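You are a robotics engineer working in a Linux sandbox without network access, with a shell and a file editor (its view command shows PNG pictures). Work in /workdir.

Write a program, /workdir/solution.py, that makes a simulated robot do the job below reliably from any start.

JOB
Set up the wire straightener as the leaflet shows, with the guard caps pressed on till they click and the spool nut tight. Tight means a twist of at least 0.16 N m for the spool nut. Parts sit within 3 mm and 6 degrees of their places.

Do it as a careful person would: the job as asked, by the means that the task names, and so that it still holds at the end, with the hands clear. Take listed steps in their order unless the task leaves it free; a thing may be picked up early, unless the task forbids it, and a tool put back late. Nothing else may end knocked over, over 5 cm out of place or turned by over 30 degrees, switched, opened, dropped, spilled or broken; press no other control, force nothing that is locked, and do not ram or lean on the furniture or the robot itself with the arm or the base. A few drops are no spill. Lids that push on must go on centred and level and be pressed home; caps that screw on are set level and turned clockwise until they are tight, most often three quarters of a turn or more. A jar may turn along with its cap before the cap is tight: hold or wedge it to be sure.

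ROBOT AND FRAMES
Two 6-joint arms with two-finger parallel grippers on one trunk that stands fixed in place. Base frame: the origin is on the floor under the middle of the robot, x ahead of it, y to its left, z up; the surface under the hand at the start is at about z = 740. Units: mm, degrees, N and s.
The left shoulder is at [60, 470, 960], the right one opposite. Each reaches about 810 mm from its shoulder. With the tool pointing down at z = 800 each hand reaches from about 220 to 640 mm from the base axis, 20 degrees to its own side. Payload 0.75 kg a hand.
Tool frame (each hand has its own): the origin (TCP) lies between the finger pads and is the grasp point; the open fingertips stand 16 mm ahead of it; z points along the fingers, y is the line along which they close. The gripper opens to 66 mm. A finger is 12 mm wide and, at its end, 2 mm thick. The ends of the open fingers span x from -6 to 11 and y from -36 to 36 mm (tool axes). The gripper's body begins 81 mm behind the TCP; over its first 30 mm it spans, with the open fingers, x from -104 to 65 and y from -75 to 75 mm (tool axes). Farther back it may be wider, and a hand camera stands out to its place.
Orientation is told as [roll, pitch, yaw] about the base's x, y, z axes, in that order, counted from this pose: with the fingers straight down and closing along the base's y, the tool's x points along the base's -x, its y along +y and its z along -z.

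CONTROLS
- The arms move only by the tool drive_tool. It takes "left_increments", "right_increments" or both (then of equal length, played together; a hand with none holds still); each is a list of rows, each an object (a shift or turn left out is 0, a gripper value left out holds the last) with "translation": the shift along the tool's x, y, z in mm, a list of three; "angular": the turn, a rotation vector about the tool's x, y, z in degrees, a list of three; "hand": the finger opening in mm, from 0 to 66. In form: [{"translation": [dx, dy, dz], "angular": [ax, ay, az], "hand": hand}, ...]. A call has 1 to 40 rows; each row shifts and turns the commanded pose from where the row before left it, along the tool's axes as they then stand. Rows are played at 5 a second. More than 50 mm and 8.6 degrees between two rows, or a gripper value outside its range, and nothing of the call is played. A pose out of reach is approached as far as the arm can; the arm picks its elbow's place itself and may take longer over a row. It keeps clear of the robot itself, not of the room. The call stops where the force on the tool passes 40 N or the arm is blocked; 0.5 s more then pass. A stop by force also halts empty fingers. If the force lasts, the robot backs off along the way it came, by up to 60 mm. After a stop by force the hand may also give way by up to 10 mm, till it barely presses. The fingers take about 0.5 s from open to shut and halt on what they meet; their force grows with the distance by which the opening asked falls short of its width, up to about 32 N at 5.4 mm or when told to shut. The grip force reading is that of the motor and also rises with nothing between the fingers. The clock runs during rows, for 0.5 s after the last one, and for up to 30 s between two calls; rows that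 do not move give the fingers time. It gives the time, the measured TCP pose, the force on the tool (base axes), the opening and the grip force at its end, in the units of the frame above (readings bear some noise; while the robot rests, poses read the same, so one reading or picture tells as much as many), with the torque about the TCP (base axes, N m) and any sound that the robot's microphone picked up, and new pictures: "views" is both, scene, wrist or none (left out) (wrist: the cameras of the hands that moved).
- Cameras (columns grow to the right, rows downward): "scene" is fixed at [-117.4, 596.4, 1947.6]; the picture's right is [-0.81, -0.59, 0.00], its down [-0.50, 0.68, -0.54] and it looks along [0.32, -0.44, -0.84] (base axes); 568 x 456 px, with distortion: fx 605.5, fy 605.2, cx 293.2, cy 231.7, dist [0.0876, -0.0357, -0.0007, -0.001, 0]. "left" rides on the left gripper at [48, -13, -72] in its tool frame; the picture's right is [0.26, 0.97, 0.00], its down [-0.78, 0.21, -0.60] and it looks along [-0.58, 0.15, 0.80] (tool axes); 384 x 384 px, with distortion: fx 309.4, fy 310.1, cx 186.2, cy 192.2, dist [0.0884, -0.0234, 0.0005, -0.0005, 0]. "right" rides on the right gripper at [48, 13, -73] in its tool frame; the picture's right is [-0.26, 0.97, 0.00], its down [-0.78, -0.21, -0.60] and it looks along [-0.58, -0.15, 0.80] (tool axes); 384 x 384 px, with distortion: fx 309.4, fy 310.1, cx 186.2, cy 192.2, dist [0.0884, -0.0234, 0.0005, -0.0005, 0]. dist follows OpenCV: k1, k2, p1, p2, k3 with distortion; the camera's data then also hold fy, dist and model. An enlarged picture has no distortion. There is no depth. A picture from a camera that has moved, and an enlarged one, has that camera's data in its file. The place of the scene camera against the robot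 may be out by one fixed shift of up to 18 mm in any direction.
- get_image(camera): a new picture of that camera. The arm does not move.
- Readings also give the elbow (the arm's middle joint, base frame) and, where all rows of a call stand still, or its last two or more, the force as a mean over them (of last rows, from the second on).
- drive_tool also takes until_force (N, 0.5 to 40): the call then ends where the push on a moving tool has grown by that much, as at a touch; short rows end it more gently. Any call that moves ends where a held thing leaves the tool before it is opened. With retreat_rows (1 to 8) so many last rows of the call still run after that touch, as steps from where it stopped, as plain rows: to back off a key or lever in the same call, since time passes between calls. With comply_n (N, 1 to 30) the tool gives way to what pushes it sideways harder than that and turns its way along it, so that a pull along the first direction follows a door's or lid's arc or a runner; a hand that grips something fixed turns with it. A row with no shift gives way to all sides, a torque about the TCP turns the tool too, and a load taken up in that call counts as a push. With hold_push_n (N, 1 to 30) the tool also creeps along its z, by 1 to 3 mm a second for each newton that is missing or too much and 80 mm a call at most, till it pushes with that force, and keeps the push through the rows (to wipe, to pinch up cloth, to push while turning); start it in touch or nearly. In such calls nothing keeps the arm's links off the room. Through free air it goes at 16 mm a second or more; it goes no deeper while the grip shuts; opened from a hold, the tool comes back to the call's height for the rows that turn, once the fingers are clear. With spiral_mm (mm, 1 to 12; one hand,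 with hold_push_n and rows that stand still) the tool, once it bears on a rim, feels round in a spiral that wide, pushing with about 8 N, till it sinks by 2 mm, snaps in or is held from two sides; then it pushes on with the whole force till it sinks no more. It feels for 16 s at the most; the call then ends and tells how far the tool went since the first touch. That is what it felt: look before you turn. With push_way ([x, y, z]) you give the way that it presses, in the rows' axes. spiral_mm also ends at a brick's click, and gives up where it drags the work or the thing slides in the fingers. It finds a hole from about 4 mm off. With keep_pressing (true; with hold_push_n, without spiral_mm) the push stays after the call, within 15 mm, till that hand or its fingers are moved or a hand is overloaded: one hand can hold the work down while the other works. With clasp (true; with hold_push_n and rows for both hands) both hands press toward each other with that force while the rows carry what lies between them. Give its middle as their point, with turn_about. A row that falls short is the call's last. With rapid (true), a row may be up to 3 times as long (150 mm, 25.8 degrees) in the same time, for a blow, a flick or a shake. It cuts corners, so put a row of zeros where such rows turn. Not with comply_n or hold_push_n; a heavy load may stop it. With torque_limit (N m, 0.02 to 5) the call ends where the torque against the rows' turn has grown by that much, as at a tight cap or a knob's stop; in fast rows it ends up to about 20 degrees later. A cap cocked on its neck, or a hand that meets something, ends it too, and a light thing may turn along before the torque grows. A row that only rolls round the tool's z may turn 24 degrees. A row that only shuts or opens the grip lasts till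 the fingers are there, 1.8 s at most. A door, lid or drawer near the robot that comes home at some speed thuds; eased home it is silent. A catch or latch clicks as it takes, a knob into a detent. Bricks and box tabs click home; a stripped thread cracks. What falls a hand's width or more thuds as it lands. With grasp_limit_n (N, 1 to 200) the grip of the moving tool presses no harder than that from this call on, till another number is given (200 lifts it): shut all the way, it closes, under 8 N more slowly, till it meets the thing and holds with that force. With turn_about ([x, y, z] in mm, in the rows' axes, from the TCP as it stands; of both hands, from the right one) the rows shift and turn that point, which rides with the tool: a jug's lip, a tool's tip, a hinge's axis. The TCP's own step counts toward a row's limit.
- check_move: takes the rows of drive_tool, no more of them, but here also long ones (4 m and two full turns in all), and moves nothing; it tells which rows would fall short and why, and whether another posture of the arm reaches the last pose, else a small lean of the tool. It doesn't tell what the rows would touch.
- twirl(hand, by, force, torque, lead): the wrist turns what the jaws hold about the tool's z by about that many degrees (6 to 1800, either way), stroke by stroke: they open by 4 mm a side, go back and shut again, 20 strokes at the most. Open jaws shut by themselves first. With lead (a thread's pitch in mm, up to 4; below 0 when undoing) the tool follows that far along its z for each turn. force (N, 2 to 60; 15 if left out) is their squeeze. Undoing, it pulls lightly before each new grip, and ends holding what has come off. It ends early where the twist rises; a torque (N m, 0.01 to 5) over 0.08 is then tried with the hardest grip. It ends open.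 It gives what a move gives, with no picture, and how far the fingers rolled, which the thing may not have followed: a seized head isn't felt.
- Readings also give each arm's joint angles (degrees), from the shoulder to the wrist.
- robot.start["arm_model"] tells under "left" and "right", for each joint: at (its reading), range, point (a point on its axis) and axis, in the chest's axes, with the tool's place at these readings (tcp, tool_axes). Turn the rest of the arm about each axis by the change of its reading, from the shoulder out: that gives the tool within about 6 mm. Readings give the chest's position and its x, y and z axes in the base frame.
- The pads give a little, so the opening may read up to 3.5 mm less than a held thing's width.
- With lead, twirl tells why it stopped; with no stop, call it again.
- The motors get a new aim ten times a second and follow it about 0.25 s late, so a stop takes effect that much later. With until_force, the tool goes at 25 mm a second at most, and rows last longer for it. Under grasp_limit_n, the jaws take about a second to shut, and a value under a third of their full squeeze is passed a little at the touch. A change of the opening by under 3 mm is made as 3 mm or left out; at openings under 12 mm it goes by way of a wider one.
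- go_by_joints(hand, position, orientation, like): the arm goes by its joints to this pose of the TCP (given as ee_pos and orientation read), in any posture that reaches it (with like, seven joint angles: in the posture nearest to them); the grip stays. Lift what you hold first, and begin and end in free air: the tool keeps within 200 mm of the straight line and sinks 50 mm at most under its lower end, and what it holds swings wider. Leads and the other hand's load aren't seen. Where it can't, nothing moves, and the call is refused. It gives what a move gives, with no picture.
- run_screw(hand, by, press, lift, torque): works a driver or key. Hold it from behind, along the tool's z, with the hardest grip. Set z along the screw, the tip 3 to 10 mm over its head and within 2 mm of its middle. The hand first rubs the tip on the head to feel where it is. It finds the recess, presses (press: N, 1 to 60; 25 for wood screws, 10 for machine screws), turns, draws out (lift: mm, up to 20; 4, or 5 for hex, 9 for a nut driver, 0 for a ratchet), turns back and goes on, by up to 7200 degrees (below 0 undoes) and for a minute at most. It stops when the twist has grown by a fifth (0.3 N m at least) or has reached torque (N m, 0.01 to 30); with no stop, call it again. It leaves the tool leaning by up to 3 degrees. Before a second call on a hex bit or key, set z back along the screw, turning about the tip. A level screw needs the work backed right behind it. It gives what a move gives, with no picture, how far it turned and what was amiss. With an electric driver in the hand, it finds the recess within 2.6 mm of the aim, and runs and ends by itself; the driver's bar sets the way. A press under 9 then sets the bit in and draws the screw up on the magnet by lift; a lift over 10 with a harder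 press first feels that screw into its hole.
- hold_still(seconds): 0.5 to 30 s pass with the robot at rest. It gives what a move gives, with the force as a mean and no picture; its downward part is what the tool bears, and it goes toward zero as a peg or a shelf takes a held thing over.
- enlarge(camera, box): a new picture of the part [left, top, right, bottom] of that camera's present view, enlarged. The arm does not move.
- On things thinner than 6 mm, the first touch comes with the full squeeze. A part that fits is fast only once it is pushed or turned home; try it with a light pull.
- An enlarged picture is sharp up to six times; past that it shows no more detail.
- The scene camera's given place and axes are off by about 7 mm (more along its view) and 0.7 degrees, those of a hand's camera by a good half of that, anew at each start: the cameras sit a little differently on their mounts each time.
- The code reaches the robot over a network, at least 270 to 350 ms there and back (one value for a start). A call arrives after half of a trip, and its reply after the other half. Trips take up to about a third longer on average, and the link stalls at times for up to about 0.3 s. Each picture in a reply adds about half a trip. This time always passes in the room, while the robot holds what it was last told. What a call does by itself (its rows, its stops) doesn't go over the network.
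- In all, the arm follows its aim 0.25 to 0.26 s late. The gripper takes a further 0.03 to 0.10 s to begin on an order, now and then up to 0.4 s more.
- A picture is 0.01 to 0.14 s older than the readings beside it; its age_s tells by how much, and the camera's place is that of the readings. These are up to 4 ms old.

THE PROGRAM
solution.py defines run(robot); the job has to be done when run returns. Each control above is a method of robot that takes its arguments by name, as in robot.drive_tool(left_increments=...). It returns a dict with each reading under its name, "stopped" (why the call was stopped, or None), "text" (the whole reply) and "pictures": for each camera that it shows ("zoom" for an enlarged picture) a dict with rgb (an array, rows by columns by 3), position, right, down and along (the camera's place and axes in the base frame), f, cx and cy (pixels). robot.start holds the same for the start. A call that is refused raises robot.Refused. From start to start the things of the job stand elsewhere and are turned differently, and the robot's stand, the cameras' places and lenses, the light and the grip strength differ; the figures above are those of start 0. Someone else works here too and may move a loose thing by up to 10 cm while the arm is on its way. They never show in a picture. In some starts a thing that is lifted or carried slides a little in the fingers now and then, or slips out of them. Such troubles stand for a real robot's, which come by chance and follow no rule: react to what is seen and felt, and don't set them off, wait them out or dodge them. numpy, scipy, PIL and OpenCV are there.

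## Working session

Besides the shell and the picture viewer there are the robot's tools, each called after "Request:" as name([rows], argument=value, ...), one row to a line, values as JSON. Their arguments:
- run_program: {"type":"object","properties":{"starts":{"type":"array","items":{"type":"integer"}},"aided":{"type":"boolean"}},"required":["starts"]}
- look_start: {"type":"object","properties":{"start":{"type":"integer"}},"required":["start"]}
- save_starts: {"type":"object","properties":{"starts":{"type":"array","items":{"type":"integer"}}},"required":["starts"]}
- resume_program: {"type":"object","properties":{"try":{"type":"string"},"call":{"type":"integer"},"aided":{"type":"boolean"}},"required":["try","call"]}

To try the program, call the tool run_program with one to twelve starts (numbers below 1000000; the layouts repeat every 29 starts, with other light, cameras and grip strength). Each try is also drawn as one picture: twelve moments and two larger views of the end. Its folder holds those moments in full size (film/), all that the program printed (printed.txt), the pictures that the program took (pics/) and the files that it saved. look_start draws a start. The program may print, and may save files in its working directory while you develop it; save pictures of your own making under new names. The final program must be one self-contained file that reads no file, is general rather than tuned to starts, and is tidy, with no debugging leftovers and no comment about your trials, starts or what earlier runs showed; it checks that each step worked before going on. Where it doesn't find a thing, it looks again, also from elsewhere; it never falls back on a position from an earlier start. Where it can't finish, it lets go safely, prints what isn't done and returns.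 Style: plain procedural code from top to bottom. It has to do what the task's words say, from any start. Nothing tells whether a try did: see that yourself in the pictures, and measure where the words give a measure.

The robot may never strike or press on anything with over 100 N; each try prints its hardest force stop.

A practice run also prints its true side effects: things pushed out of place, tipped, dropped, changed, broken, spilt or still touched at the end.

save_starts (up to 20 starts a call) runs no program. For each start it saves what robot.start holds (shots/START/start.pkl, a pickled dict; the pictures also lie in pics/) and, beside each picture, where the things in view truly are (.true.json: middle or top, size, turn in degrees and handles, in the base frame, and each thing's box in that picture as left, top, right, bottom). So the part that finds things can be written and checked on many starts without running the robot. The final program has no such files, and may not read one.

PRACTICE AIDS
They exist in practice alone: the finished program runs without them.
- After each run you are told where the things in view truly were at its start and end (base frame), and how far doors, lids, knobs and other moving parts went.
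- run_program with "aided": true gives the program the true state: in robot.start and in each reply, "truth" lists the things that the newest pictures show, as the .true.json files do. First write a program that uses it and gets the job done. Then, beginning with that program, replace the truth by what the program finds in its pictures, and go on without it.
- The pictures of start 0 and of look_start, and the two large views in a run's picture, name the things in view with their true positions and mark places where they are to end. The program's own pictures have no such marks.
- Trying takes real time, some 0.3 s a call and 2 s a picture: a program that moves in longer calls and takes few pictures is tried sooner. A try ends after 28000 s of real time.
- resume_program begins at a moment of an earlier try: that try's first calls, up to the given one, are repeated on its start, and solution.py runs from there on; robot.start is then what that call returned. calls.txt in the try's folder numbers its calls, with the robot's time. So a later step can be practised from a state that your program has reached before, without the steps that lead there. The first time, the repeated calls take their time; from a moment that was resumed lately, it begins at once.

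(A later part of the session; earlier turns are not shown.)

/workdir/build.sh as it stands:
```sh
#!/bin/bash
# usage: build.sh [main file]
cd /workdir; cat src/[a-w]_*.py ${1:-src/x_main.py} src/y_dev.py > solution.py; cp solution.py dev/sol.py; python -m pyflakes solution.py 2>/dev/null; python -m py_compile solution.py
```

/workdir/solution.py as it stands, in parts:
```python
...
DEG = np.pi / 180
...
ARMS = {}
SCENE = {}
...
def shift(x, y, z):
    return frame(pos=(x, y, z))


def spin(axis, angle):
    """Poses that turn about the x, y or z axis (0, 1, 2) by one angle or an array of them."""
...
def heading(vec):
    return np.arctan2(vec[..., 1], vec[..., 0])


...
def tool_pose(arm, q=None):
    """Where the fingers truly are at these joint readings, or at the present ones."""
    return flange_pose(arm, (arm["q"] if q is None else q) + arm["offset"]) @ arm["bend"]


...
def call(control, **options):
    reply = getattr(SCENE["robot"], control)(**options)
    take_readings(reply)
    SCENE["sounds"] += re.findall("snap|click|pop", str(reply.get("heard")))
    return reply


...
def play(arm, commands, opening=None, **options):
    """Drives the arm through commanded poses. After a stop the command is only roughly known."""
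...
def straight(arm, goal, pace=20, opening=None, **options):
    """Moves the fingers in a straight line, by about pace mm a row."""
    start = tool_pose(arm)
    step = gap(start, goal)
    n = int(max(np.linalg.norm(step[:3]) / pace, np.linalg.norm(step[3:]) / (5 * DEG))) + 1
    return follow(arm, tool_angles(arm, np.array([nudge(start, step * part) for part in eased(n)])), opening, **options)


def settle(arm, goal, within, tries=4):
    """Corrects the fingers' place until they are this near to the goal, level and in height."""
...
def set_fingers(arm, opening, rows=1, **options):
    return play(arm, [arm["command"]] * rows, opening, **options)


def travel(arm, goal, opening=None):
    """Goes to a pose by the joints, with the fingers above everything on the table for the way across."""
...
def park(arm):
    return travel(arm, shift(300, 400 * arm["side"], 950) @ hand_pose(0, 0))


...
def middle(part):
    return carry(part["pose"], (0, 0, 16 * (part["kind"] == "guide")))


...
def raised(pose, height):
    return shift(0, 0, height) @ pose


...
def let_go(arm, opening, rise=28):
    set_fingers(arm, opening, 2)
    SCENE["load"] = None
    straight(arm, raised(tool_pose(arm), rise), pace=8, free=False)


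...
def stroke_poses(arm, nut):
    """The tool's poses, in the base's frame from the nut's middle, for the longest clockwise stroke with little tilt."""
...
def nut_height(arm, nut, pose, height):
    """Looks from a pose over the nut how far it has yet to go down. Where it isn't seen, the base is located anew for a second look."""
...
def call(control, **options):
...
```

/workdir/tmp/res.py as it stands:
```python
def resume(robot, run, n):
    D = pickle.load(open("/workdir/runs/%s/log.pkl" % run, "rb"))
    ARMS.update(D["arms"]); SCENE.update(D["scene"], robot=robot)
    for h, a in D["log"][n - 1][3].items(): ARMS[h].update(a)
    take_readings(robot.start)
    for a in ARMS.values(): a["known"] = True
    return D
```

```bash
cd /workdir; cat src/b_vision.py src/e_calib.py
```

```text
# ---------------------------------------------------------------- fitting edge models to pictures
# A model is a function of the eye's place in the model's frame. It gives the edges seen from there, a row for each:
# point (3), direction (3), outward direction (3), colour of the inside against the outside (3, zero for any), weight.

ANY = (0, 0, 0)


def edge_rows(pts, along, outward, tint, weight=1.0):
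    n = len(pts)
    return np.hstack([pts] + [np.broadcast_to(v, (n, 3)) for v in (along, outward, tint)] + [np.full((n, 1), weight)])


def line_edge(a, b, outward, tint, step, weight=1.0):
    a, b = np.array(a, float), np.array(b, float)
    n = max(2, int(np.linalg.norm(b - a) / step))
    return edge_rows(a + np.outer((np.arange(n) + 0.5) / n, b - a), unit(b - a), outward, tint, weight)


def circle_edge(centre, radius, n, tint, weight=1.0):
    phi = (np.arange(n) + 0.5) * 2 * np.pi / n
    out = np.c_[np.cos(phi), np.sin(phi), np.zeros(n)]
    return edge_rows(centre + radius * out, np.c_[-out[:, 1], out[:, 0], out[:, 2]], out, tint, weight)


def box_edges(x, y, z, hx, hy, tint, step):
    return [line_edge((x + (a - b) * hx, y + (b + a) * hy, z), (x + (a + b) * hx, y + (b - a) * hy, z), (a, b, 0), tint, step)
            for a, b in ((1, 0), (-1, 0), (0, 1), (0, -1))]


def hidden(pts, eye, drums):
    """Which points the upright drums (x, y, radius, foot, top) hide from the eye."""
    out = np.zeros(len(pts), bool)
    ray = eye - pts
    rise = np.where(np.abs(ray[:, 2]) < 1e-6, 1e-6, ray[:, 2])
    level = (ray[:, :2] ** 2).sum(1) + 1e-9
    for x, y, radius, foot, top in drums:
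        a, b = (foot - pts[:, 2]) / rise, (top - pts[:, 2]) / rise
        low, high = np.maximum(np.minimum(a, b), 0), np.minimum(np.maximum(a, b), 1)
        rel = pts[:, :2] - (x, y)
        nearest = np.clip(-(rel * ray[:, :2]).sum(1) / level, low, high)
        out |= (high > low) & (((rel + nearest[:, None] * ray[:, :2]) ** 2).sum(1) < radius ** 2)
    return out


def lathe_edges(profile, creases, eye, n=64):
    """Edges of a turned part. Its profile (radius, height) runs from the lower bore out, up and in."""
    profile = np.array(profile, float)
    run = np.diff(profile, axis=0)
    face = unit(np.c_[run[:, 1], -run[:, 0]])
    walls = [(a, b) for a, b in zip(profile, profile[1:]) if b[1] - a[1] > 2]
    rows = []
    for j, (radius, z) in enumerate(profile):
        bore = j in (0, len(run))
        ring = circle_edge((0, 0, z), radius, n // 2 if bore else n, (-1, -1, -1) if bore else ANY)
        ray = unit(eye - ring[:, :3])
        ray = np.c_[(ray * ring[:, 6:9]).sum(1), ray[:, 2]]
        before, after = face[max(j - 1, 0)], face[min(j, len(run) - 1)]
        front = np.c_[ray @ before > 0, ray @ after > 0]
        if bore:
            rows.append(ring[(ray @ before > 0.15) & (radius > 0)])
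        elif before[0] * after[1] > before[1] * after[0]:
            out = unit(before + after)
            ring[:, 6:9] = ring[:, 6:9] * out[0] + (0, 0, out[1])
            rows.append(ring[front.sum(1) == 1])
            if j in creases:
                ring[:, 12] = 0.4
                rows.append(ring[front.all(1)])
    far = np.hypot(eye[0], eye[1])
    for a, b in walls:
        for sign in (1, -1) if far > a[0] + 1 else ():
            phi = heading(eye) + sign * np.arccos(a[0] / far)
            out = np.array([np.cos(phi), np.sin(phi), 0])
            rows.append(line_edge(out * a[0] + UP * a[1], out * b[0] + UP * b[1], out, ANY, 8 * profile[:, 0].max() / n))
    rows = np.vstack(rows)
    return rows[~hidden(rows[:, :3], eye, [(0, 0, min(a[0], b[0]) - 0.15, a[1] + 0.05, b[1] - 0.05) for a, b in walls])]


def prism_edges(outline, half, eye, step, tint):
    """Edges of a plate with a convex outline (anticlockwise in x, y) between z = -half and half."""
    outline = np.c_[outline, np.zeros(len(outline))]
    ahead = np.roll(outline, -1, 0)
    face = unit(np.cross(ahead - outline, UP))
    front = ((eye - outline) * face).sum(1) > 0
    rows = []
    for k, (a, b, out) in enumerate(zip(outline, ahead, face)):
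        for sign in (1, -1):
            shown = eye[2] * sign > half
            if shown or front[k]:
                inner = shown and front[k]
                rows.append(line_edge(a + sign * half * UP, b + sign * half * UP, out + sign * UP, ANY if inner else tint, step, 0.3 if inner else 1))
        if front[k] != front[k - 1]:
            rows.append(line_edge(a - half * UP, a + half * UP, out + face[k - 1], tint, step))
    return rows


def picture(rgb, f, centre, camera):
    """A picture made ready for fitting; "free" marks the pixels that nothing near the camera covers."""
    img = np.float32(rgb)
    soft = cv2.GaussianBlur(img, (0, 0), 1.0)
    return {"rgb": img, "f": f, "c": np.array(centre, float), "camera": camera, "free": np.ones(img.shape[:2], np.uint8),
            "gain": 100 / (cv2.GaussianBlur(img.mean(2), (0, 0), 5) + 12),
            "gx": cv2.Sobel(soft, -1, 1, 0, scale=1 / 8), "gy": cv2.Sobel(soft, -1, 0, 1, scale=1 / 8)}


def pixels(pic, pts):
    """The pixels of points given in the camera's frame."""
    return pts[..., :2] / np.maximum(pts[..., 2:], 1.0) * pic["f"] + pic["c"]


def project(pic, pts):
    return pixels(pic, carry(inv(pic["camera"]), pts))


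def ground(pic, uv, height):
    """The points at this height that the pixels show."""
    uv = np.asarray(uv, float)
    ray = np.concatenate([(uv - pic["c"]) / pic["f"], np.ones(uv.shape[:-1] + (1,))], -1) @ pic["camera"][:3, :3].T
    eye = pic["camera"][:3, 3]
    return eye + ray * (height - eye[2]) / np.minimum(ray[..., 2:], -0.02)


def sample(img, uv):
    out = cv2.remap(img, np.float32(uv).reshape(-1, uv.shape[-2], 2), None, cv2.INTER_LINEAR, borderMode=cv2.BORDER_REPLICATE)
    return out.reshape(uv.shape[:-1] + img.shape[2:])


def in_view(pic, uv):
    keep = (uv > 3).all(-1) & (uv < np.array(pic["free"].shape[::-1]) - 4).all(-1)
    keep[keep] = pic["free"][uv[keep, 1].astype(int), uv[keep, 0].astype(int)] > 0
    return keep


def cover(pic, pts, margin):
    """Marks the pixels within the outline of these points as covered."""
    hull = cv2.convexHull(np.int32(np.clip(project(pic, pts), -9000, 9000)))
    cv2.fillConvexPoly(pic["free"], hull, 0)
    cv2.polylines(pic["free"], [hull], True, 0, 2 * int(margin) + 1)


def view_edges(pic, seen, rows):
    """For a model at the pose "seen" in the camera's frame: which edges are in view, their pixels, their normals."""
    pts = carry(seen, rows[:, :3])
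    uv = pixels(pic, pts)
    normal = unit(pixels(pic, pts + 0.1 * rows[:, 3:6] @ seen[:3, :3].T) - uv)[:, ::-1] * (1, -1)
    side = ((pixels(pic, pts + 0.1 * rows[:, 6:9] @ seen[:3, :3].T) - uv) * normal).sum(1)
    return (pts[:, 2] > 20) & in_view(pic, uv), uv, normal * np.where(side < 0, -1, 1)[:, None]


def edge_strength(pic, uv, normal, tint):
    """The contrast across each edge, at pixels uv (edges by places by 2)."""
    step = -(sample(pic["gx"], uv) * normal[:, None, :1] + sample(pic["gy"], uv) * normal[:, None, 1:])
    signed = np.maximum((step * unit(tint)[:, None]).sum(2), 0)
    return np.where(np.abs(tint).sum(1)[:, None] > 0, signed, np.linalg.norm(step, axis=2))


def match(pic, model, pose, reach):
    """For each edge in view: the offset to the picture's edge, its weight, the trust in it, its slope with the pose."""
    seen = inv(pic["camera"]) @ pose
    rows = model(inv(seen)[:3, 3])
    keep, uv, normal = view_edges(pic, seen, rows)
    if not keep.any():
        return np.zeros((0, 9))
    rows, uv, normal = rows[keep], uv[keep], normal[keep]
    steps = np.arange(-np.ceil(2 * reach + 1), np.ceil(2 * reach + 1) + 0.1, 0.5)
    power = edge_strength(pic, uv[:, None] + steps[:, None] * normal[:, None], normal, rows[:, 9:12]) * sample(pic["gain"], uv[:, None])
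    mid = power[:, 1:-1]
    worth = (mid >= power[:, :-2]) * (mid > power[:, 2:]) * mid / (mid + 8) * np.exp(-0.5 * (steps[1:-1] / (1.3 * reach)) ** 2)
    i, k = np.arange(len(rows)), worth.argmax(1) + 1
    wide = cv2.blur(np.float32(power), (3, 1))
    a, b, c = wide[i, k - 1], wide[i, k], wide[i, k + 1]
    offset = steps[k] + 0.5 * np.clip(0.5 * (a - c) / np.minimum(a - 2 * b + c, -1e-6), -1, 1)
    trust = (worth.max(1) > 0) * power[i, k] ** 2 / (power[i, k] ** 2 + 6)
    pts = carry(seen, rows[:, :3])
    slope = np.c_[normal, -(normal * pts[:, :2]).sum(1) / pts[:, 2]] * pic["f"] / pts[:, 2:] @ seen[:3, :3]
    return np.c_[offset, rows[:, 12], trust, slope, np.cross(rows[:, :3], slope)]


def fit(views, pose, spread, reach, prior=None):
    """Fits one pose to (picture, model) pairs. Spread tells how far it may stray from the prior, along its own axes."""
    prior = pose if prior is None else prior
    stiff = np.diag(1 / np.asarray(spread, float) ** 2)
    for radius in [r for r in (16, 11, 8, 5.5, 4, 2.8, 2) if r < reach] + [1.5, 1.5]:
        found = np.vstack([match(pic, model, pose, radius) for pic, model in views])
        if len(found) < 12:
            return {"pose": prior, "score": 0.0, "count": 0, "info": np.zeros((6, 6))}
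        offset, weight, trust, slope = found[:, 0], found[:, 1], found[:, 2], found[:, 3:]
        step = np.zeros(6)
        for width in (1.0, 0.7, 0.5, 0.45):
            pull = slope.T * trust * weight / (1 + ((offset - slope @ step) / (width * radius)) ** 2) ** 2 / (0.5 * radius) ** 2
            step = np.linalg.solve(pull @ slope + stiff, pull @ offset + stiff @ gap(pose, prior))
        pose = nudge(pose, step)
    good = trust * np.exp(-0.5 * ((offset - slope @ step) / 1.2) ** 2)
    return {"pose": pose, "score": good @ weight / weight.sum(), "count": good.sum(), "info": pull @ slope}


def seek(pic, model, pose, reach, twists=(0,), scales=(1,)):
    """Slides, twists and scales a model over the picture to where its edges fit best."""
    seen = inv(pic["camera"]) @ pose
    rows = model(inv(seen)[:3, 3])
    keep = view_edges(pic, seen, rows)[0]
    if keep.sum() < 12:
        return pose
    rows = rows[keep][::max(1, keep.sum() // 120)]
    pitch = max(1.5, reach / 14)
    blur = {k: cv2.GaussianBlur(pic[k] * (pic["gain"] * pic["free"])[..., None], (0, 0), pitch * 0.7) * pitch for k in ("gx", "gy")}
    line = np.arange(-np.ceil(reach / pitch), np.ceil(reach / pitch) + 1) * pitch
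    shifts = np.stack(np.meshgrid(line, line), -1).reshape(-1, 2)
    mid = carry(seen, rows[:, :3].mean(0))
    best, most = seen, -1
    for twist in twists:
        for scale in scales:
            rot = turn(unit(mid) * twist * DEG)
            moved = frame(rot, mid / scale - rot @ mid) @ seen
            _, uv, normal = view_edges(pic, moved, rows)
            power = edge_strength(blur, uv[:, None] + shifts, normal, rows[:, 9:12])
            total = rows[:, 12] @ (power / (power + 8)) * (1 - 0.1 * (shifts ** 2).sum(1) / reach ** 2)
            if total.max() > most:
                aim = unit(np.r_[pixels(pic, mid) + shifts[total.argmax()] - pic["c"], pic["f"]])
                best, most = frame(turn(np.cross(unit(mid), aim))) @ moved, total.max()
    return pic["camera"] @ best


# ---------------------------------------------------------------- calibration

def wake(robot):
    """Sets up what is known before anything has been looked at."""
    SCENE.clear()
    SCENE.update(robot=robot, sounds=[], boards=[], fixtures=[], parts=[], base=None, load=None, dice=np.random.default_rng(0))
    for hand, side in (("left", 1), ("right", -1)):
        shoulder = np.add(robot.start["chest position"], robot.start["arm_model"][hand]["point"][1])
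        ARMS[hand] = {"hand": hand, "side": side, "shoulder": np.round(shoulder), "offset": np.zeros(6), "bend": np.eye(4),
                      "balance": np.ones(3)}
    take_readings(robot.start)
    for hand, arm in ARMS.items():
        shot = robot.start["pictures"][hand]
        axes = Rotation.from_matrix(np.array([shot["right"], shot["down"], shot["along"]]).T).as_matrix()
        arm.update(mount=inv(arm["read"]) @ frame(axes, shot["position"]), f=shot["f"], c=np.array([shot["cx"], shot["cy"]]))
        lose_command(arm)
        regain_command(arm)


def aim(arm, target, yaw, pitch, distance):
    """The tool's pose from which the camera sees the target just ahead of the fingertips, pitch off the vertical."""
    ray = unit(np.array([-0.36, 0.1 * arm["side"], 0.93]))
    pose = hand_pose(yaw, pitch - 21 * DEG)
    return frame(pose[:3, :3], target - carry(pose, arm["mount"][:3, 3] + ray * distance))


def outward(arm, point):
    return heading(point - arm["shoulder"])


def park(arm):
    return travel(arm, shift(300, 400 * arm["side"], 950) @ hand_pose(0, 0))


def take_turn(arm):
    """Parks the other arm, if it is out over the table's middle, and gives this one."""
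    for other in ARMS.values():
        if other is not arm and other["read"][1, 3] * other["side"] < 330:
            park(other)
    return arm


def look_at(arm, target, pitch, distance):
    """Takes an empty hand to where its camera sees the target from the shoulder's side, pitch degrees off the vertical."""
    travel(take_turn(arm), within_reach(arm, aim(arm, target, outward(arm, target), pitch * DEG, distance)), 66)


def find_mount(arm):
    """Finds where the camera sits on the hand from the outlines of the fingers."""
    views = []
    for opening in (14, 40, 66):
        set_fingers(arm, opening, 3)
        pic = snap(arm, fingers=False)
        pic["camera"] = arm["mount"]
        views.append((pic, finger_model(arm["width"])))
    fits = [fit(views, seek(*view, np.eye(4), 36, scales=(0.86, 0.93, 1, 1.07, 1.14)), [4, 4, 6, 0.005, 0.005, 0.005], 9, np.eye(4))
            for view in views]
    best = max(fits, key=lambda found: found["score"])
    trace("mount", arm["hand"], np.round(gap(np.eye(4), best["pose"]), 3), [round(f["score"], 2) for f in fits])
    if best["score"] > 0.6:
        arm["mount"] = inv(best["pose"]) @ arm["mount"]
    return best["score"] > 0.6


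def calibrate(sightings):
    """Finds the joint offsets of both arms, and the base's pose, that best explain the sightings of the base."""
    scale = np.tile(np.r_[np.full(6, 2 * DEG), np.full(3, 1.0), np.full(3, 0.3 * DEG)], 2)
    first = SCENE["base"]

    def misfit(x):
        for arm, part in zip(ARMS.values(), (x[:24] * scale).reshape(2, 12)):
            arm.update(offset=part[:6], bend=nudge(np.eye(4), part[6:]))
        SCENE["base"] = flat_pose(first[0, 3] + x[24], first[1, 3] + x[25], PLATE, heading(first[:, 0]) + x[26] * DEG)
        return np.concatenate([white @ gap(tool_pose(arm, q) @ seen, SCENE["base"]) for arm, q, seen, white in sightings] + [x[:24]])

    left = misfit(least_squares(misfit, np.zeros(27), loss="soft_l1", f_scale=2, max_nfev=30).x)
    trace("calibrate", np.round(np.sqrt((left[:-24].reshape(-1, 6) ** 2).mean(1)), 1), [np.round(a["offset"] / DEG, 1) for a in ARMS.values()])


def sighting(arm, found):
    """What one fit of the base tells: the joint readings, its pose in the tool's frame, and the weights of its errors."""
    seen = inv(tool_pose(arm)) @ found["pose"]
    rot = seen[:3, :3].T
    lever = np.block([[rot, rot @ np.cross(seen[:3, 3], np.eye(3))], [np.zeros((3, 3)), rot]])
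    blur = lever @ np.diag([0.4] * 3 + [0.12 * DEG] * 3) ** 2 @ lever.T + 4 * inv(found["info"] + 1e-4 * np.eye(6))
    return arm, arm["q"], seen, inv(np.linalg.cholesky(blur))


def log_colours(pic, blur):
    """Brightness, redness and yellowness, as logarithms."""
    r, g, b = np.moveaxis(np.log(cv2.GaussianBlur(pic["rgb"], (0, 0), blur) + 6), -1, 0)
    return g, r - g, g - b


def spot_base(pic):
    """Fits the base to the largest green patch in a picture. Gives the fit and the patch's middle."""
    _, red, yellow = log_colours(pic, 1.5)
    green = np.uint8((red < -0.22) & (yellow > -0.12) & (pic["free"] > 0))
    count, labels = cv2.connectedComponents(cv2.morphologyEx(green, cv2.MORPH_OPEN, np.ones((5, 5), np.uint8)))
    patches = [ground(pic, np.argwhere(labels == label)[:, ::-1], PLATE)[:, :2] for label in range(1, count)]
    patches = sorted((np.float32(pts) for pts in patches if pts[:, 0].mean() < 800 and abs(pts[:, 1].mean()) < 350), key=len, reverse=True)
    if not patches or len(patches[0]) < 500:
        return None, None
    pts = patches[0]
    for more in patches[1:]:
        short, long = np.sort(cv2.minAreaRect(np.vstack([pts, more]))[1])
        pts = np.vstack([pts, more]) if short < 118 and long < 360 else pts
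    (x, y), size, angle = cv2.minAreaRect(pts)
    yaw = angle * DEG + (size[1] > size[0]) * np.pi / 2
    spare = max(0, 320 - max(size)) / 2
    guesses = [flat_pose(x, y, PLATE, yaw + flip) @ shift(along, 0, 0) for flip in (0, np.pi) for along in ({-spare, 0, spare} if spare > 12 else {0})]
    fits = [fit([(pic, base_edges)], seek(pic, base_edges, guess, 24, (-4, -2, 0, 2, 4), (0.94, 1, 1.06)), [20, 20, 20, 0.1, 0.1, 0.1], 9)
            for guess in guesses]
    trace("spot", round(x), round(y), np.round(size), [round(f["score"], 2) for f in fits])
    return max(fits, key=lambda found: found["score"]), np.array([x, y, PLATE])


def find_base(arm):
    """Searches the middle of the table for the base. Gives its fit, or None."""
    for x, y in ((420, 0), (330, 0), (540, 0), (430, 130), (430, -130)):
        target = np.array([x, y, PLATE])
        for _ in range(3):
            look_at(arm, target, 30, 350)
            found, target = spot_base(snap(arm))
            if found is None:
                break
            if found["score"] > 0.65 and found["count"] > 200:
                return found
    return None


def see_base(pic):
    """Fits the base within some centimetres of where it is believed to be."""
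    start = seek(pic, base_edges, SCENE["base"], 45, (-4, -2, 0, 2, 4), (0.93, 1, 1.07))
    return fit([(pic, base_edges)], start, [20, 20, 20, 0.1, 0.1, 0.1], 9)


def label_colours(pic, base):
    """The colours that a picture shows of the base's white label."""
    uv = project(pic, carry(base, [(x, y, 0) for x in range(-38, 59, 2) for y in (-39, -36, -33)]))
    return sample(pic["rgb"], uv[None])[0][in_view(pic, uv)]


def learn_arms():
    """Calibrates both hands' cameras and arms on the base. Tells whether that worked."""
    sightings = []
    for arm in ARMS.values():
        park(arm)
    for arm in ARMS.values():
        for x, y in ((470, 380), (420, 250), (480, 450)):
            travel(arm, shift(x, y * arm["side"], 880) @ hand_pose(0, -10 * DEG))
            if find_mount(arm):
                break
        found = find_base(arm)
        if found is None:
            return False
        if SCENE["base"] is None:
            SCENE["base"] = found["pose"]
        sightings.append(sighting(arm, found))
        calibrate(sightings)
        label = np.zeros((0, 3))
        ends = sorted((carry(SCENE["base"], (x, 0, 0)) for x in (-70, 70)), key=lambda p: np.linalg.norm(p - arm["shoulder"]))
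        for end, swing, pitch, distance in ((0, -65, 25, 210), (0, 0, 5, 230), (0, 65, 25, 210), (1, 25, 50, 200), (1, -25, 40, 260), (0, 0, 55, 190)):
            pose = aim(arm, ends[end], outward(arm, ends[end]) + swing * DEG, pitch * DEG, distance)
            pose[2, 3] = max(pose[2, 3], CRUISE)
            travel(arm, within_reach(arm, pose))
            pic = snap(arm)
            found = see_base(pic)
            trace("view", round(found["score"], 2), round(found["count"]))
            if found["score"] > 0.65 and found["count"] > 100:
                sightings.append(sighting(arm, found))
                calibrate(sightings)
                label = np.vstack([label, label_colours(pic, found["pose"])])
        if len(label) > 40:
            white = np.median(label[label.sum(1) >= np.median(label.sum(1))], 0)
            arm["balance"] = np.clip(white.mean() / white * (1.01, 1, 0.985), 0.85, 1.15) ** 1.25
            trace("balance", arm["balance"])
        park(arm)
        if sum(other is arm for other, *_ in sightings) < 3:
            return False
    return True
```

```bash
cd /workdir; cat src/f_survey.py
```

```text
# ---------------------------------------------------------------- finding things
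# An obstacle is an upright block with rounded corners: x, y, yaw, half length, half width, rounding, top.

MAP_CORNER, MAP_STEP, MAP_SHAPE = np.array([150.0, -640.0]), 2.0, (640, 400)
TRUNK = (0, 0, 0, 130, 620, 0, 836)
LIKELY, SURE = 0.88, 1.13
BRASS = ("brass roller", "nut")
LEANS = {"brass roller": (30, 90), "nylon roller": (30, 90), "cap": (30, 90, 150), "ring": (22,), "spool": (14, 90), "nut": (20, 50, 160)}


def block(pose, x, y, hx, hy, rounding, top):
    return (*carry(pose, (x, y, 0))[:2], heading(pose[:, 0]), hx, hy, rounding, top)


def level_gap(pts, blocks):
    """How far points are from each block's outline, seen from above; below zero inside."""
    x, y, yaw, hx, hy, rounding, _ = np.array(blocks, np.float32).T
    dx, dy = np.float32(pts[..., :1]) - x, np.float32(pts[..., 1:2]) - y
    a, b = np.abs(dx * np.cos(yaw) + dy * np.sin(yaw)) - hx, np.abs(dy * np.cos(yaw) - dx * np.sin(yaw)) - hy
    return np.hypot(np.maximum(a, 0), np.maximum(b, 0)) + np.minimum(np.maximum(a, b), 0) - rounding


def part_block(part):
    pose = part["pose"]
    pts = carry(pose, part_points(part["kind"]))
    if part["kind"] in LATHES and abs(pose[2, 2]) > 0.8:
        return block(pose, 0, 0, 0, 0, np.linalg.norm(pts[:, :2] - pose[:2, 3], axis=1).max(), pts[:, 2].max())
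    (x, y), size, angle = cv2.minAreaRect(np.float32(pts[:, :2]))
    return x, y, angle * DEG, size[0] / 2, size[1] / 2, 0, pts[:, 2].max()


def floors():
    """The level tops that a part may lie on."""
    return ([block(board, 0, 0, 120, 120, 0, BOARD) for board in SCENE["boards"]] + [block(SCENE["base"], 0, 0, 160, 45, 0, PLATE)])


def obstacles(without=None):
    base = SCENE["base"]
    out = floors() + [TRUNK] + SCENE["fixtures"] + [part_block(part) for part in SCENE["parts"] if part is not without]
    for x, y, wide, shoulder, _, tip in PEGS:
        out += [block(base, x, y, 0, 0, wide, PLATE + shoulder), block(base, x, y, 0, 0, 5, PLATE + tip)]
    return out


def headroom(poses, opening, blocks):
    """How much room the hand has to spare at each pose. Farther from the fingertips it needs more."""
    hand = hand_points(opening)
    pts = np.float32(poses[:, :3, :3] @ hand.T + poses[:, :3, 3:]).transpose(0, 2, 1)
    room = 2 * (pts[..., 2] - TABLE)
    for one in blocks:
        low = pts[..., 2] < one[6] + 20
        room[low] = np.minimum(room[low], np.maximum(level_gap(pts[low], [one])[:, 0], 2 * (pts[low][:, 2] - one[6])))
    return (room / (1 + 0.035 * (16.3 - hand[:, 2]))).min(1) - 1.5


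def floor_gap(kind, pose):
    """How far a part at this pose is above whatever is under it."""
    pts, tops = carry(pose, part_points(kind)), floors()
    return (pts[:, 2] - np.where(level_gap(pts, tops) < -4, [top[6] for top in tops], TABLE).max(1)).min()


def top_view(pics):
    """The colours of the table from above, cell by cell from the nearest picture, and the cells' places."""
    cols, rows = np.meshgrid(np.arange(MAP_SHAPE[1]), np.arange(MAP_SHAPE[0]))
    cells = np.dstack([MAP_CORNER[0] + cols * MAP_STEP, MAP_CORNER[1] + rows * MAP_STEP, np.full(MAP_SHAPE, BOARD)])
    colours, nearest = np.zeros(cells.shape, np.float32), np.full(MAP_SHAPE, np.inf)
    for pic in pics:
        seen = carry(inv(pic["camera"]), cells)
        uv, far = pixels(pic, seen), np.linalg.norm(seen, axis=2)
        use = in_view(pic, uv) & (seen[..., 2] > 50) & (far < nearest)
        layers = np.dstack(log_colours(pic, 1))
        wood = (pic["free"] > 0) & (layers[..., 2] > 0.2) & (layers[..., 2] < 0.6)
        layers[..., 0] -= np.median(layers[..., 0][wood]) if wood.any() else 5
        colours[use], nearest[use] = sample(layers, uv)[use], far[use]
    return cells, colours, np.isfinite(nearest)


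def find_board(cells, felt, known, side):
    """The pose of the square of felt on one side of the table, or None."""
    vote = np.float32(np.where(felt, 1, -1) * known)
    middle = (MAP_SHAPE[1] / 2, MAP_SHAPE[0] / 2)
    best, most = None, 0.45 * 114 ** 2
    for angle in np.arange(-44, 45, 1.0):
        warp = cv2.getRotationMatrix2D(middle, angle, 1) + [(0, 0, 120), (0, 0, 0)]
        turned = cv2.warpAffine(vote * (cells[..., 1] * side > 0), warp, (MAP_SHAPE[1] + 240, MAP_SHAPE[0]))
        score = 2 * cv2.boxFilter(turned, -1, (114, 114), normalize=False) - cv2.boxFilter(turned, -1, (124, 124), normalize=False)
        _, peak, _, spot = cv2.minMaxLoc(score)
        if peak > most:
            cell = cv2.invertAffineTransform(warp) @ (spot[0] - 0.5, spot[1] - 0.5, 1)
            best, most = flat_pose(*(MAP_CORNER + cell * MAP_STEP), BOARD, angle * DEG), peak
    return best


def map_table(pics):
    """Finds the boards with their rack and rails, the leaflet, and the bare table. Tells whether both boards were seen."""
    cells, colours, known = top_view(pics)
    bright, red, yellow = np.moveaxis(colours, -1, 0)
    grey = known & (np.abs(red) < 0.13) & (np.abs(yellow - 0.05) < 0.13)
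    boards = [find_board(cells, grey & (bright < -0.12), known, side) for side in (1, -1)]
    if any(board is None for board in boards):
        return False
    SCENE["boards"] = boards
    fixtures = [block(boards[0], -75, -52.5, 17, 60, 0, 763), (400, boards[1][1, 3] - 500, 0, 900, 200, 0, 2000)]
    fixtures += [block(boards[1], 80, y, 41, 6, 0, RAILS) for y in (-42, 42)]
    front = min(board[0, 3] for board in boards)
    _, felt_red, felt_yellow = np.median(colours[known & (level_gap(cells, floors()[:2]).min(2) < -20)], 0)
    red, yellow = red - felt_red, yellow - felt_yellow
    paper = known & (np.abs(red) < 0.08) & (np.abs(yellow + 0.02) < 0.09) & (bright > -0.6)
    paper &= (level_gap(cells, floors()).min(2) > 15) & (cells[..., 0] > front) & (np.abs(cells[..., 1]) < 420)
    _, labels, stats, _ = cv2.connectedComponentsWithStats(cv2.morphologyEx(np.uint8(paper), cv2.MORPH_OPEN, np.ones((4, 4), np.uint8)))
    leaflet = cells[np.isin(labels, 1 + np.flatnonzero(stats[1:, 4] > 900))]
    for y in np.unique(leaflet[:, 1] // 40) * 40 + 20:
        foot = leaflet[np.abs(leaflet[:, 1] - y) <= 20, 0].min()
        fixtures += [(foot + 200 + back, y, 0, 200, 20, 0, top) for back, top in ((0, 860), (30, 1015))]
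    wood = known & (yellow > 0.09) & (yellow - 1.2 * red < 0.32) & (red > 0) & (cells[..., 0] > front - 200)
    room = cv2.distanceTransform(cv2.medianBlur(np.uint8(wood), 7), cv2.DIST_L2, 5) * MAP_STEP
    SCENE.update(fixtures=fixtures, spots=cells[::8, ::8][room[::8, ::8] > 36] - (0, 0, BOARD - TABLE))
    return True


def tinted(pic, kind, blur=1.0):
    """The pixels that have the colour of this kind of part."""
    bright, red, yellow = log_colours(pic, blur)
    golden = (yellow - 1.2 * red > 0.38) & (red > -0.08)
    if kind in ("nylon roller", "cap", "spool"):
        tone = bright - yellow if kind == "nylon roller" else bright + np.maximum(red, 0)
        small = np.uint8(cv2.resize(np.where(pic["free"] > 0, tone, np.median(tone[pic["free"] > 0])), (48, 48), interpolation=cv2.INTER_AREA) * 40)
        tone = tone - cv2.resize(cv2.medianBlur(small, 31 if kind == "spool" else 15), tone.shape[::-1]) / 40
        mask = (tone > 0.28) & (yellow < 0.2) if kind == "nylon roller" else (tone < -0.6) & (yellow < 0.35) & (yellow > -0.2) & (red > -0.2)
        mask |= (kind == "spool") & golden
    elif kind == "guard":
        mask = (red > 0.4) & (red < 0.8) & (yellow > 0.45) & (yellow - 1.2 * red < 0.38)
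    else:
        mask = yellow < -0.25 if kind == "guide" else red > 0.8 if kind == "ring" else golden
    return np.uint8(mask & (pic["free"] > 0))


def blobs(pic, kind):
    """The places where a picture shows a patch with the colour and about the size of this kind of part."""
    mask = cv2.morphologyEx(tinted(pic, kind), cv2.MORPH_OPEN, np.ones((3, 3), np.uint8))
    join = 21 if kind == "guard" else 5
    count, labels = cv2.connectedComponents(cv2.morphologyEx(mask, cv2.MORPH_CLOSE, np.ones((join, join), np.uint8)))
    width = SIZES[kind][3]
    height = {"guide": 780, "guard": 765, "spool": 770}.get(kind, 757)
    found = []
    for label in range(1, count):
        uv = np.argwhere(labels == label)[:, ::-1]
        place = ground(pic, uv.mean(0), height)
        scale = carry(inv(pic["camera"]), place)[2] / pic["f"]
        short, long = np.sort(cv2.minAreaRect(np.float32(uv))[1]) * scale
        area = len(uv) * scale ** 2 / width ** 2
        shaped = area > 1 and short < 100 if kind == "guard" else 0.3 < area < 3 and short > 0.4 * width and long < 2.6 * width
        whole = in_view(pic, np.vstack([uv + step for step in ((3, 0), (-3, 0), (0, 3), (0, -3))])).all()
        if shaped and 150 < place[0] < 900 and abs(place[1]) < 640:
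            found.append({"place": place, "whole": whole, "spread": ground(pic, uv, height), "low": ground(pic, uv.mean(0), BOARD)})
    return found


def discs(pic):
    """The place, if any, where a picture shows a level disc like the spool's flange, which may shine in any shade of grey."""
    centres = np.stack(np.meshgrid(*[np.arange(12, 374, 3.0)] * 2), -1).reshape(-1, 2)
    places = ground(pic, centres, BOARD + 30)
    keep = in_view(pic, centres) & (np.linalg.norm(places - pic["camera"][:3, 3], axis=1) < 420) & (places[:, 0] > 150)
    if not keep.any():
        return []
    places, rim = places[keep], project(pic, places[keep, None] + circle_edge((0, 0, 0), 27, 24, ANY)[:, :3])
    along = unit(np.roll(rim, 1, 1) - np.roll(rim, -1, 1))[..., None]
    gx, gy = (sample(cv2.GaussianBlur(pic[k] * (pic["gain"] * pic["free"])[..., None], (0, 0), 1.5), rim) for k in ("gx", "gy"))
    across, aslant = (np.linalg.norm(a * along[:, :, 1] + b * along[:, :, 0], axis=2) for a, b in ((gx, -gy), (gy, gx)))
    score = np.maximum(0, (across - 2 * aslant) / (across + 2)).mean(1)
    return [{"place": places[score.argmax()] - 9 * UP, "whole": True}] * int(score.max() > 0.42)


def resting(kind, rot, place):
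    """The pose of a part that is turned so and lies on whatever is under the place."""
    pose = frame(rot[:3, :3], place)
    return shift(0, 0, -floor_gap(kind, pose)) @ pose


def guesses(kind, blob):
    """The poses in which the part may be lying where a blob was seen, the usual one first."""
    place = blob["place"]
    if kind == "guard":
        (x, y), size, angle = cv2.minAreaRect(np.float32(blob["spread"][:, :2]))
        pose = flat_pose(x, y, 764, angle * DEG + (size[1] > size[0]) * np.pi / 2)
        return [pose @ shift(along * max(0, 168 - max(size)) / 2, 0, dz) for dz in (0, -16) for along in (0, -1, 1)]
    if kind == "guide":
        flat = [resting(kind, spin(2, yaw) @ spin(1, np.pi / 2), blob["low"]) @ shift(0, 0, -13) for yaw in np.arange(18) * 20 * DEG]
        return [flat_pose(place[0], place[1], 762, yaw) for yaw in np.arange(90, 270, 20) * DEG] + flat
    rots = [np.eye(4)] + [spin(0, np.pi)] * (kind not in EITHER_WAY_UP)
    for lean in LEANS[kind]:
        yaws = np.arange(0, 180 if kind in EITHER_WAY_UP else 360, 22.5) if lean == 90 else np.arange(0, 360, 45 if lean > 20 else 72)
        rots += [spin(2, yaw * DEG) @ spin(1, lean * DEG) for yaw in yaws]
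    return [resting(kind, rot, place) for rot in rots]


def overlap(pic, mask, kind, pose):
    """How well a part's outline at this pose agrees with the patch of its colour, from 0 to 1."""
    shape = np.zeros_like(mask)
    cv2.fillConvexPoly(shape, cv2.convexHull(np.int32(project(pic, carry(pose, part_points(kind)[:30 if kind == "guide" else None])))), 1)
    shape &= pic["free"]
    near = cv2.dilate(shape, np.ones((25, 25), np.uint8))
    return (shape & mask).sum() / max((shape | (mask & near)).sum(), 1)


def read_part(kind, pic, poses):
    """The best fit of a part to a picture of it, starting from each of these poses. Level poses are preferred."""
    model, mask = part_model(kind), tinted(pic, kind, 2)
    reach = (20 if kind == "spool" else 10) * pic["f"] / np.linalg.norm(poses[0][:3, 3] - pic["camera"][:3, 3])
    fits = []
    for pose in poses:
        level = np.abs(pose[2, :3]).max() > 0.999
        found = fit([(pic, model)], seek(pic, model, pose, reach), np.r_[6, 6, 6, 0.012 + 0.2 * (np.abs(pose[2, :3]) if level else np.ones(3))], 12)
        found["worth"] = found["score"] + 0.2 * overlap(pic, mask, kind, found["pose"]) + 0.2 * np.log(np.clip(found["count"], 1, 150) / 100) + 0.15 * level
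        fits.append(found)
        if len(fits) > 1 and max(found["worth"] for found in fits) > SURE:
            break
    best = max(fits, key=lambda found: found["worth"])
    pose = best["pose"]
    if kind in LATHES and abs(pose[2, 2]) < 0.999:
        pose = pose @ spin(2, heading(pose[2]))
    return {"kind": kind, "pose": pose, "worth": best["worth"], "seat": None}


def middle(part):
    return carry(part["pose"], (0, 0, 16 * (part["kind"] == "guide")))


def forget(parts):
    SCENE["parts"] = [part for part in SCENE["parts"] if not any(part is other for other in parts)]


def loose_parts(kind):
    """The known parts of a kind that are not in place yet, the surest first."""
    return sorted((part for part in SCENE["parts"] if part["kind"] == kind and part["seat"] is None), key=lambda part: -part["worth"])


def scan(arm, kinds, wanted):
    """Looks for new parts of these kinds, at the places that are wanted, from where the hand is. Gives the picture."""
    view = snap(arm)
    for kind in kinds:
        for blob in blobs(view, kind) + (discs(view) if kind == "spool" else []):
            uv = tuple(project(view, blob["place"]))
            outlines = [cv2.convexHull(np.float32(project(view, carry(part["pose"], part_points(part["kind"]))))) for part in SCENE["parts"]]
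            near = [part for part, outline in zip(SCENE["parts"], outlines) if cv2.pointPolygonTest(outline, uv, True) > -5]
            known = any(part["seat"] is not None or part["worth"] > SURE - 0.08 for part in near)
            if known or not wanted(blob["place"]) or not (blob["whole"] or kind == "guard"):
                continue
            pic = snap(arm, blob["place"], SIZES[kind][0] * 1.2 + 18)
            part = max((read_part(alike, pic, guesses(alike, blob)) for alike in (BRASS if kind in BRASS else [kind])), key=lambda part: part["worth"])
            trace("scan", pic["id"], kind, part["kind"], np.round(middle(part)), round(slant(part["pose"]) / DEG), "%.2f" % part["worth"])
            if part["worth"] > max([LIKELY] + [other["worth"] for other in near]):
                forget(near)
                SCENE["parts"].append(part)
    return view


def survey():
    """Maps the table and notes the parts on and round the boards. Tells whether the map is complete."""
    pics = []
    for more in ((0, 0, 0), (50, 60, 40)):
        for arm, kinds in zip(ARMS.values(), (("spool", "ring", "guide", "nut", "cap"), ("guard", "brass roller", "nylon roller"))):
            for x, y, tilt in ((330, 380, -15), (470, 380, -15), (470, 180, -15), (330, 180, -15), (280, 40, -15), (400, 0, 0)):
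                place = np.add((x, y, 1000), more) * (1, arm["side"], 1)
                travel(arm, within_reach(arm, shift(*place) @ hand_pose(0, tilt * DEG)), 66)
                pics.append(scan(arm, kinds, lambda spot: y > 100 < spot[1] * arm["side"] and spot[0] < SCENE["base"][0, 3] + 230))
            park(arm)
        if map_table(pics):
            return True
    return False


def look_for(kind, target):
    """Looks for parts of this kind round a place, with the nearer hand."""
    arm = ARMS["left" if target[1] > 0 else "right"]
    look_at(arm, target, np.clip(np.linalg.norm((target - arm["shoulder"])[:2]) / 12 - 16, 0, 42), 290)
    scan(arm, [kind], lambda place: level_gap(place, [one for one in SCENE["fixtures"] if one[6] > 800]).min() > 0)


def avoid(place):
    """Sets nothing down near this place any more."""
    SCENE["spots"] = SCENE["spots"][np.linalg.norm((SCENE["spots"] - place)[:, :2], axis=1) > 50]


def lose(part, place):
    """Gives up what was known of a part and looks for it where it last was."""
    forget([part])
    avoid(place)
    look_for(part["kind"], np.r_[place[:2], BOARD])


def search(kind, near):
    """Looks over the table twice, outward from a place, until a loose part of this kind is known. Gives it, or None."""
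    for xs, ys in (((-170, -45, 80), range(-480, 481, 160)), ((-110, 15, 130), range(-400, 401, 160))):
        targets = [np.array([SCENE["boards"][0][0, 3] + x, y, BOARD]) for x in xs for y in ys]
        for target in sorted(targets, key=lambda place: np.linalg.norm(place - near)):
            if not loose_parts(kind):
                look_for(kind, target)
    return (loose_parts(kind) or [None])[0]
```

```bash
cd /workdir; cat tmp/res.py; tail -12 runs/029_start229/trace.txt; tail -14 runs/029_start229/calls.txt | cut -c1-200; grep -l -i "torque" tmp/*.py | head; ls runs | tail -50 | tr '\n' ' '
```

```text
def resume(robot, run, n):
    D = pickle.load(open("/workdir/runs/%s/log.pkl" % run, "rb"))
    ARMS.update(D["arms"]); SCENE.update(D["scene"], robot=robot)
    for h, a in D["log"][n - 1][3].items(): ARMS[h].update(a)
    take_readings(robot.start)
    for a in ARMS.values(): a["known"] = True
    return D
[452 996] base 121 0.76 79 [ 0.   0.3 -0.6 -0.1  0.   0.3]
[454 997] placed 122 0.80 [ 1.3  1.   2.  -0.3 -0.2  0. ]
[458 1020] STOPPED drive_tool stopped in row 40 (right hand): the torque grew by the amount asked; the commanded pose is
[458 1020] stroke 27.9 [ 1.  -0.3 -1. ] None
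[464 1030] base 123 0.76 77 [ 0.1  0.3 -0.4  0.  -0.1  0. ]
[466 1032] placed 124 0.80 [1.1 0.7 1.7 0.7 0.4 0. ]
[470 1043] STOPPED drive_tool stopped in row 3 (right hand): the torque grew by the amount asked; the commanded pose is 
[470 1043] stroke 26.7 [-2.6  4.1  0.5] None
[476 1052] base 125 0.76 79 [ 0.2 -0.2  0.6 -0.   0.1 -0. ]
[478 1054] placed 126 0.78 [ 0.7  1.2  1.2  0.8  0.7 -0. ]
[480 1059] END []
[480 1059] real 1866
467 1037.6 s drive_tool
468 1039.3 s drive_tool
469 1040.9 s drive_tool
470 1042.6 s drive_tool
471 1044.1 s drive_tool
472 1045.5 s drive_tool
473 1050.3 s drive_tool
474 1051.5 s go_by_joints
475 1052.5 s drive_tool
476 1052.9 s enlarge
477 1054.2 s drive_tool
478 1054.5 s enlarge
479 1055.9 s drive_tool
480 1059.3 s drive_tool
tmp/m2.py
tmp/t50.py
tmp/t6.py
tmp/t7.py
020_start113 020_start114 020_start115 020_start120 020_start133 020_start90 020_start93 020_start94 021_start133 022_start133 023_start148 023_start149 023_start151 023_start152 023_start153 023_start156 023_start158 023_start162 023_start165 023_start167 023_start170 023_start171 024_start162 025_start162 026_start158 027_start158 028_start179 028_start180 028_start181 028_start183 028_start186 028_start187 028_start188 028_start191 028_start193 028_start197 028_start198 028_start201 029_start206 029_start207 029_start208 029_start210 029_start211 029_start214 029_start220 029_start221 029_start225 029_start227 029_start228 029_start229 
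```

```bash
cd /workdir; cat > tmp/m60.py <<'EOF'

def _run(robot):
    resume(robot, RUN, N)
    nut = [p for p in SCENE["parts"] if p["kind"] == "nut"][0]
    choices = [stroke_poses(arm, nut) for arm in ARMS.values()]
    arm, (worth, poses) = max(zip(ARMS.values(), choices), key=lambda choice: choice[1][0])
    h = arm["hand"]
    def tr():
        r = call("get_image", camera="scene")
        t = [x for x in r.get("truth", []) if "nut" in str(x.get("name", x))]
        return t
    print(tr())
    nut_height(arm, nut, poses[len(poses) // 2], 1)
    centre = middle(nut)
    k = len(poses) // 2
    p = shift(*centre) @ poses[k]
    travel(arm, raised(p, 18), 39)
    straight(arm, p, pace=6, free=False)
    settle(arm, p, (0.7, 1.5), 4)
    set_fingers(arm, 0, 2)
    print("gripped", arm["width"], tr())
    for i in range(26):
        r = play(arm, [shift(*centre) @ spin(2, -0.4 * DEG) @ shift(*-centre) @ arm["command"]])
        r = call("hold_still", seconds=0.5)
        F = np.array(r[h + "_wrist_force"]); T = np.array(r[h + "_ft_torque"])
        lever = (tool_pose(arm)[:3, 3] - centre) / 1000
        t = tr() if i % 2 else None
        print(i, "Tz %.2f about nut %.2f" % (T[2], (T + np.cross(lever, F))[2]), F, "yaw %.2f" % (heading(tool_pose(arm)[:, 0]) / DEG), t and [v for k, v in t[0].items() if "turn" in k])
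    let_go(arm, 39)
    park(arm)
    print(tr())
EOF
./build.sh; cat tmp/res.py >> solution.py; echo 'RUN, N = "029_start229", 480' >> solution.py; cat tmp/m60.py >> solution.py; python -m py_compile solution.py
```

```text
(no output)
```

Request:
resume_program(try="029_start229", call=480, aided=true)

```text
start 229: the program ran to its end; ended at 1152 s after 80 calls; force stops 0; side effects: none; picture: runs/030_start229/film.png
truly, at the start (base frame, mm): straightener base middle [364.0, -7.0, 779.0], turned 94.0 degrees; brake ring middle [513.0, 444.0, 750.0], turned -78.0 degrees; wire spool middle [439.0, 354.0, 766.0], turned 33.0 degrees; brass roller middle [385.0, -180.0, 750.0], turned 6.0 degrees; nylon roller middle [303.0, -386.0, 750.0], turned -97.0 degrees; brass roller middle [454.0, -237.0, 758.0], turned 162.0 degrees; brass roller middle [383.0, -438.0, 758.0], turned -46.0 degrees; roller guard middle [525.0, -320.0, 764.0], turned -90.0 degrees; wire guide middle [370.0, 290.0, 773.0], turned -90.0 degrees; wire guide middle [370.0, 225.0, 773.0], turned -90.0 degrees; spool nut middle [542.0, 240.0, 757.0], turned 169.0 degrees; guard cap middle [403.0, 234.0, 757.0], turned -111.0 degrees; guard cap middle [315.0, 251.0, 748.0], turned -122.0 degrees; spool board middle [445.0, 310.0, 751.0], turned -90.0 degrees; straightener leaflet middle [744.0, 37.0, 873.0], turned -107.0 degrees; roller board middle [445.0, -320.0, 750.0], turned -90.0 degrees
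truly, at the end (base frame, mm): straightener base middle [364.0, -7.0, 779.0], turned 94.0 degrees; wire spool middle [371.0, -132.0, 786.0], turned 150.0 degrees; brass roller middle [354.0, -19.0, 781.0], turned -108.0 degrees; brass roller middle [349.0, 68.0, 781.0], turned 172.0 degrees; brass roller middle [351.0, 24.0, 781.0], turned 25.0 degrees; roller guard middle [362.0, 25.0, 794.0], turned -87.0 degrees; wire guide middle [355.0, 135.0, 769.0], turned -86.0 degrees; wire guide middle [368.0, -79.0, 769.0], turned -86.0 degrees; spool nut middle [371.0, -132.0, 812.0], turned 141.0 degrees; guard cap middle [375.0, 98.0, 806.0], turned -162.0 degrees; guard cap middle [348.0, -48.0, 806.0], turned 34.0 degrees; spool board middle [444.0, 310.0, 751.0], turned -90.0 degrees; roller board middle [445.0, -320.0, 750.0], turned -90.0 degrees
[{'name': 'spool nut', 'centre': [371.0, -132.0, 812.0], 'size': [29.0, 29.0, 16.0], 'yaw': 141.0, 'tilt': 0, 'foot_top_z': [804.0, 820.0]}]
gripped 27.9 [{'name': 'spool nut', 'centre': [371.0, -132.0, 812.0], 'size': [29.0, 29.0, 16.0], 'yaw': 141.0, 'tilt': 0, 'foot_top_z': [804.0, 820.0]}]
0 Tz 0.05 about nut 0.05 [-5.3 -6.5  2.6] yaw -132.74 None
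1 Tz 0.15 about nut 0.15 [-1.2 -2.2  3.7] yaw -132.84 []
2 Tz 0.10 about nut 0.10 [-1.3 -1.7  3.6] yaw -132.84 None
3 Tz 0.29 about nut 0.29 [-5.  -5.2  3.3] yaw -132.93 []
4 Tz 0.19 about nut 0.19 [-6.3 -6.9  2.7] yaw -133.53 None
5 Tz 0.23 about nut 0.23 [-3.9 -5.5  2.4] yaw -133.63 []
6 Tz 0.29 about nut 0.29 [-5.1 -4.8  3.6] yaw -133.93 None
7 Tz 0.31 about nut 0.31 [-4.6 -4.7  3.6] yaw -133.93 []
8 Tz 0.15 about nut 0.15 [-5.5 -7.1  2.8] yaw -134.72 None
9 Tz 0.28 about nut 0.28 [-4.7 -5.4  3.2] yaw -135.12 []
10 Tz 0.08 about nut 0.08 [1.1 1.9 5.7] yaw -136.12 None
11 Tz 0.23 about nut 0.23 [ 0.  -0.4  4.5] yaw -136.32 []
12 Tz 0.15 about nut 0.15 [-2.4 -1.8  3.2] yaw -136.82 None
13 Tz 0.17 about nut 0.17 [-0.3 -0.7  5. ] yaw -137.02 []
14 Tz 0.13 about nut 0.13 [-2.4 -3.9  3.4] yaw -137.62 None
15 Tz 0.10 about nut 0.10 [-6.5 -6.6  2.9] yaw -138.32 []
16 Tz 0.12 about nut 0.12 [-5.  -5.4  4.6] yaw -138.51 None
17 Tz 0.09 about nut 0.09 [-2.4 -3.6  3.6] yaw -139.21 []
18 Tz 0.15 about nut 0.15 [-0.6 -1.   3.7] yaw -139.41 None
19 Tz 0.07 about nut 0.07 [-2.3 -3.3  3.3] yaw -140.31 []
20 Tz 0.05 about nut 0.05 [-1.6 -2.4  3.2] yaw -140.51 None
21 Tz 0.15 about nut 0.15 [-0.2 -2.1  2.7] yaw -140.71 []
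22 Tz 0.00 about nut -0.00 [-2.3 -3.6  1.6] yaw -141.41 None
23 Tz -0.01 about nut -0.01 [-1.8 -3.3  2.7] yaw -142.20 []
24 Tz -0.01 about nut -0.01 [-2.1 -2.6  2.3] yaw -142.30 None
25 Tz 0.03 about nut 0.03 [-2.2 -2.4  2.4] yaw -142.71 []
[{'name': 'spool nut', 'centre': [371.0, -132.0, 812.0], 'size': [29.0, 29.0, 16.0], 'yaw': 141.0, 'tilt': 0, 'foot_top_z': [804.0, 820.0]}]
```

```bash
cd /workdir; python - <<'EOF'
s=open('tmp/m60.py').read()
s=s.replace('range(26)','range(75)').replace('-0.4 * DEG','-0.9 * DEG')
s=s.replace('''t = tr() if i % 2 else None''','''t = tr() if i % 3 == 2 else None''')
a=s.index('        print(i,'); b=s.index('    let_go')
s=s[:a]+'''        print("%.2f/%.1f" % (T[2], arm["width"]), end=" ")
        if t: print("tool %.1f nut %.0f" % (heading(tool_pose(arm)[:, 0]) / DEG, t[0]["yaw"]))
'''+s[b:]
s=s.replace('    print(tr())\n','').replace('print("gripped", arm["width"], tr())','print("gripped", arm["width"], tr()[0]["yaw"])')
open('tmp/m61.py','w').write(s)
EOF
./build.sh; cat tmp/res.py >> solution.py; echo 'RUN, N = "029_start229", 480' >> solution.py; cat tmp/m61.py >> solution.py; python -m py_compile solution.py
```

```text
(no output)
```

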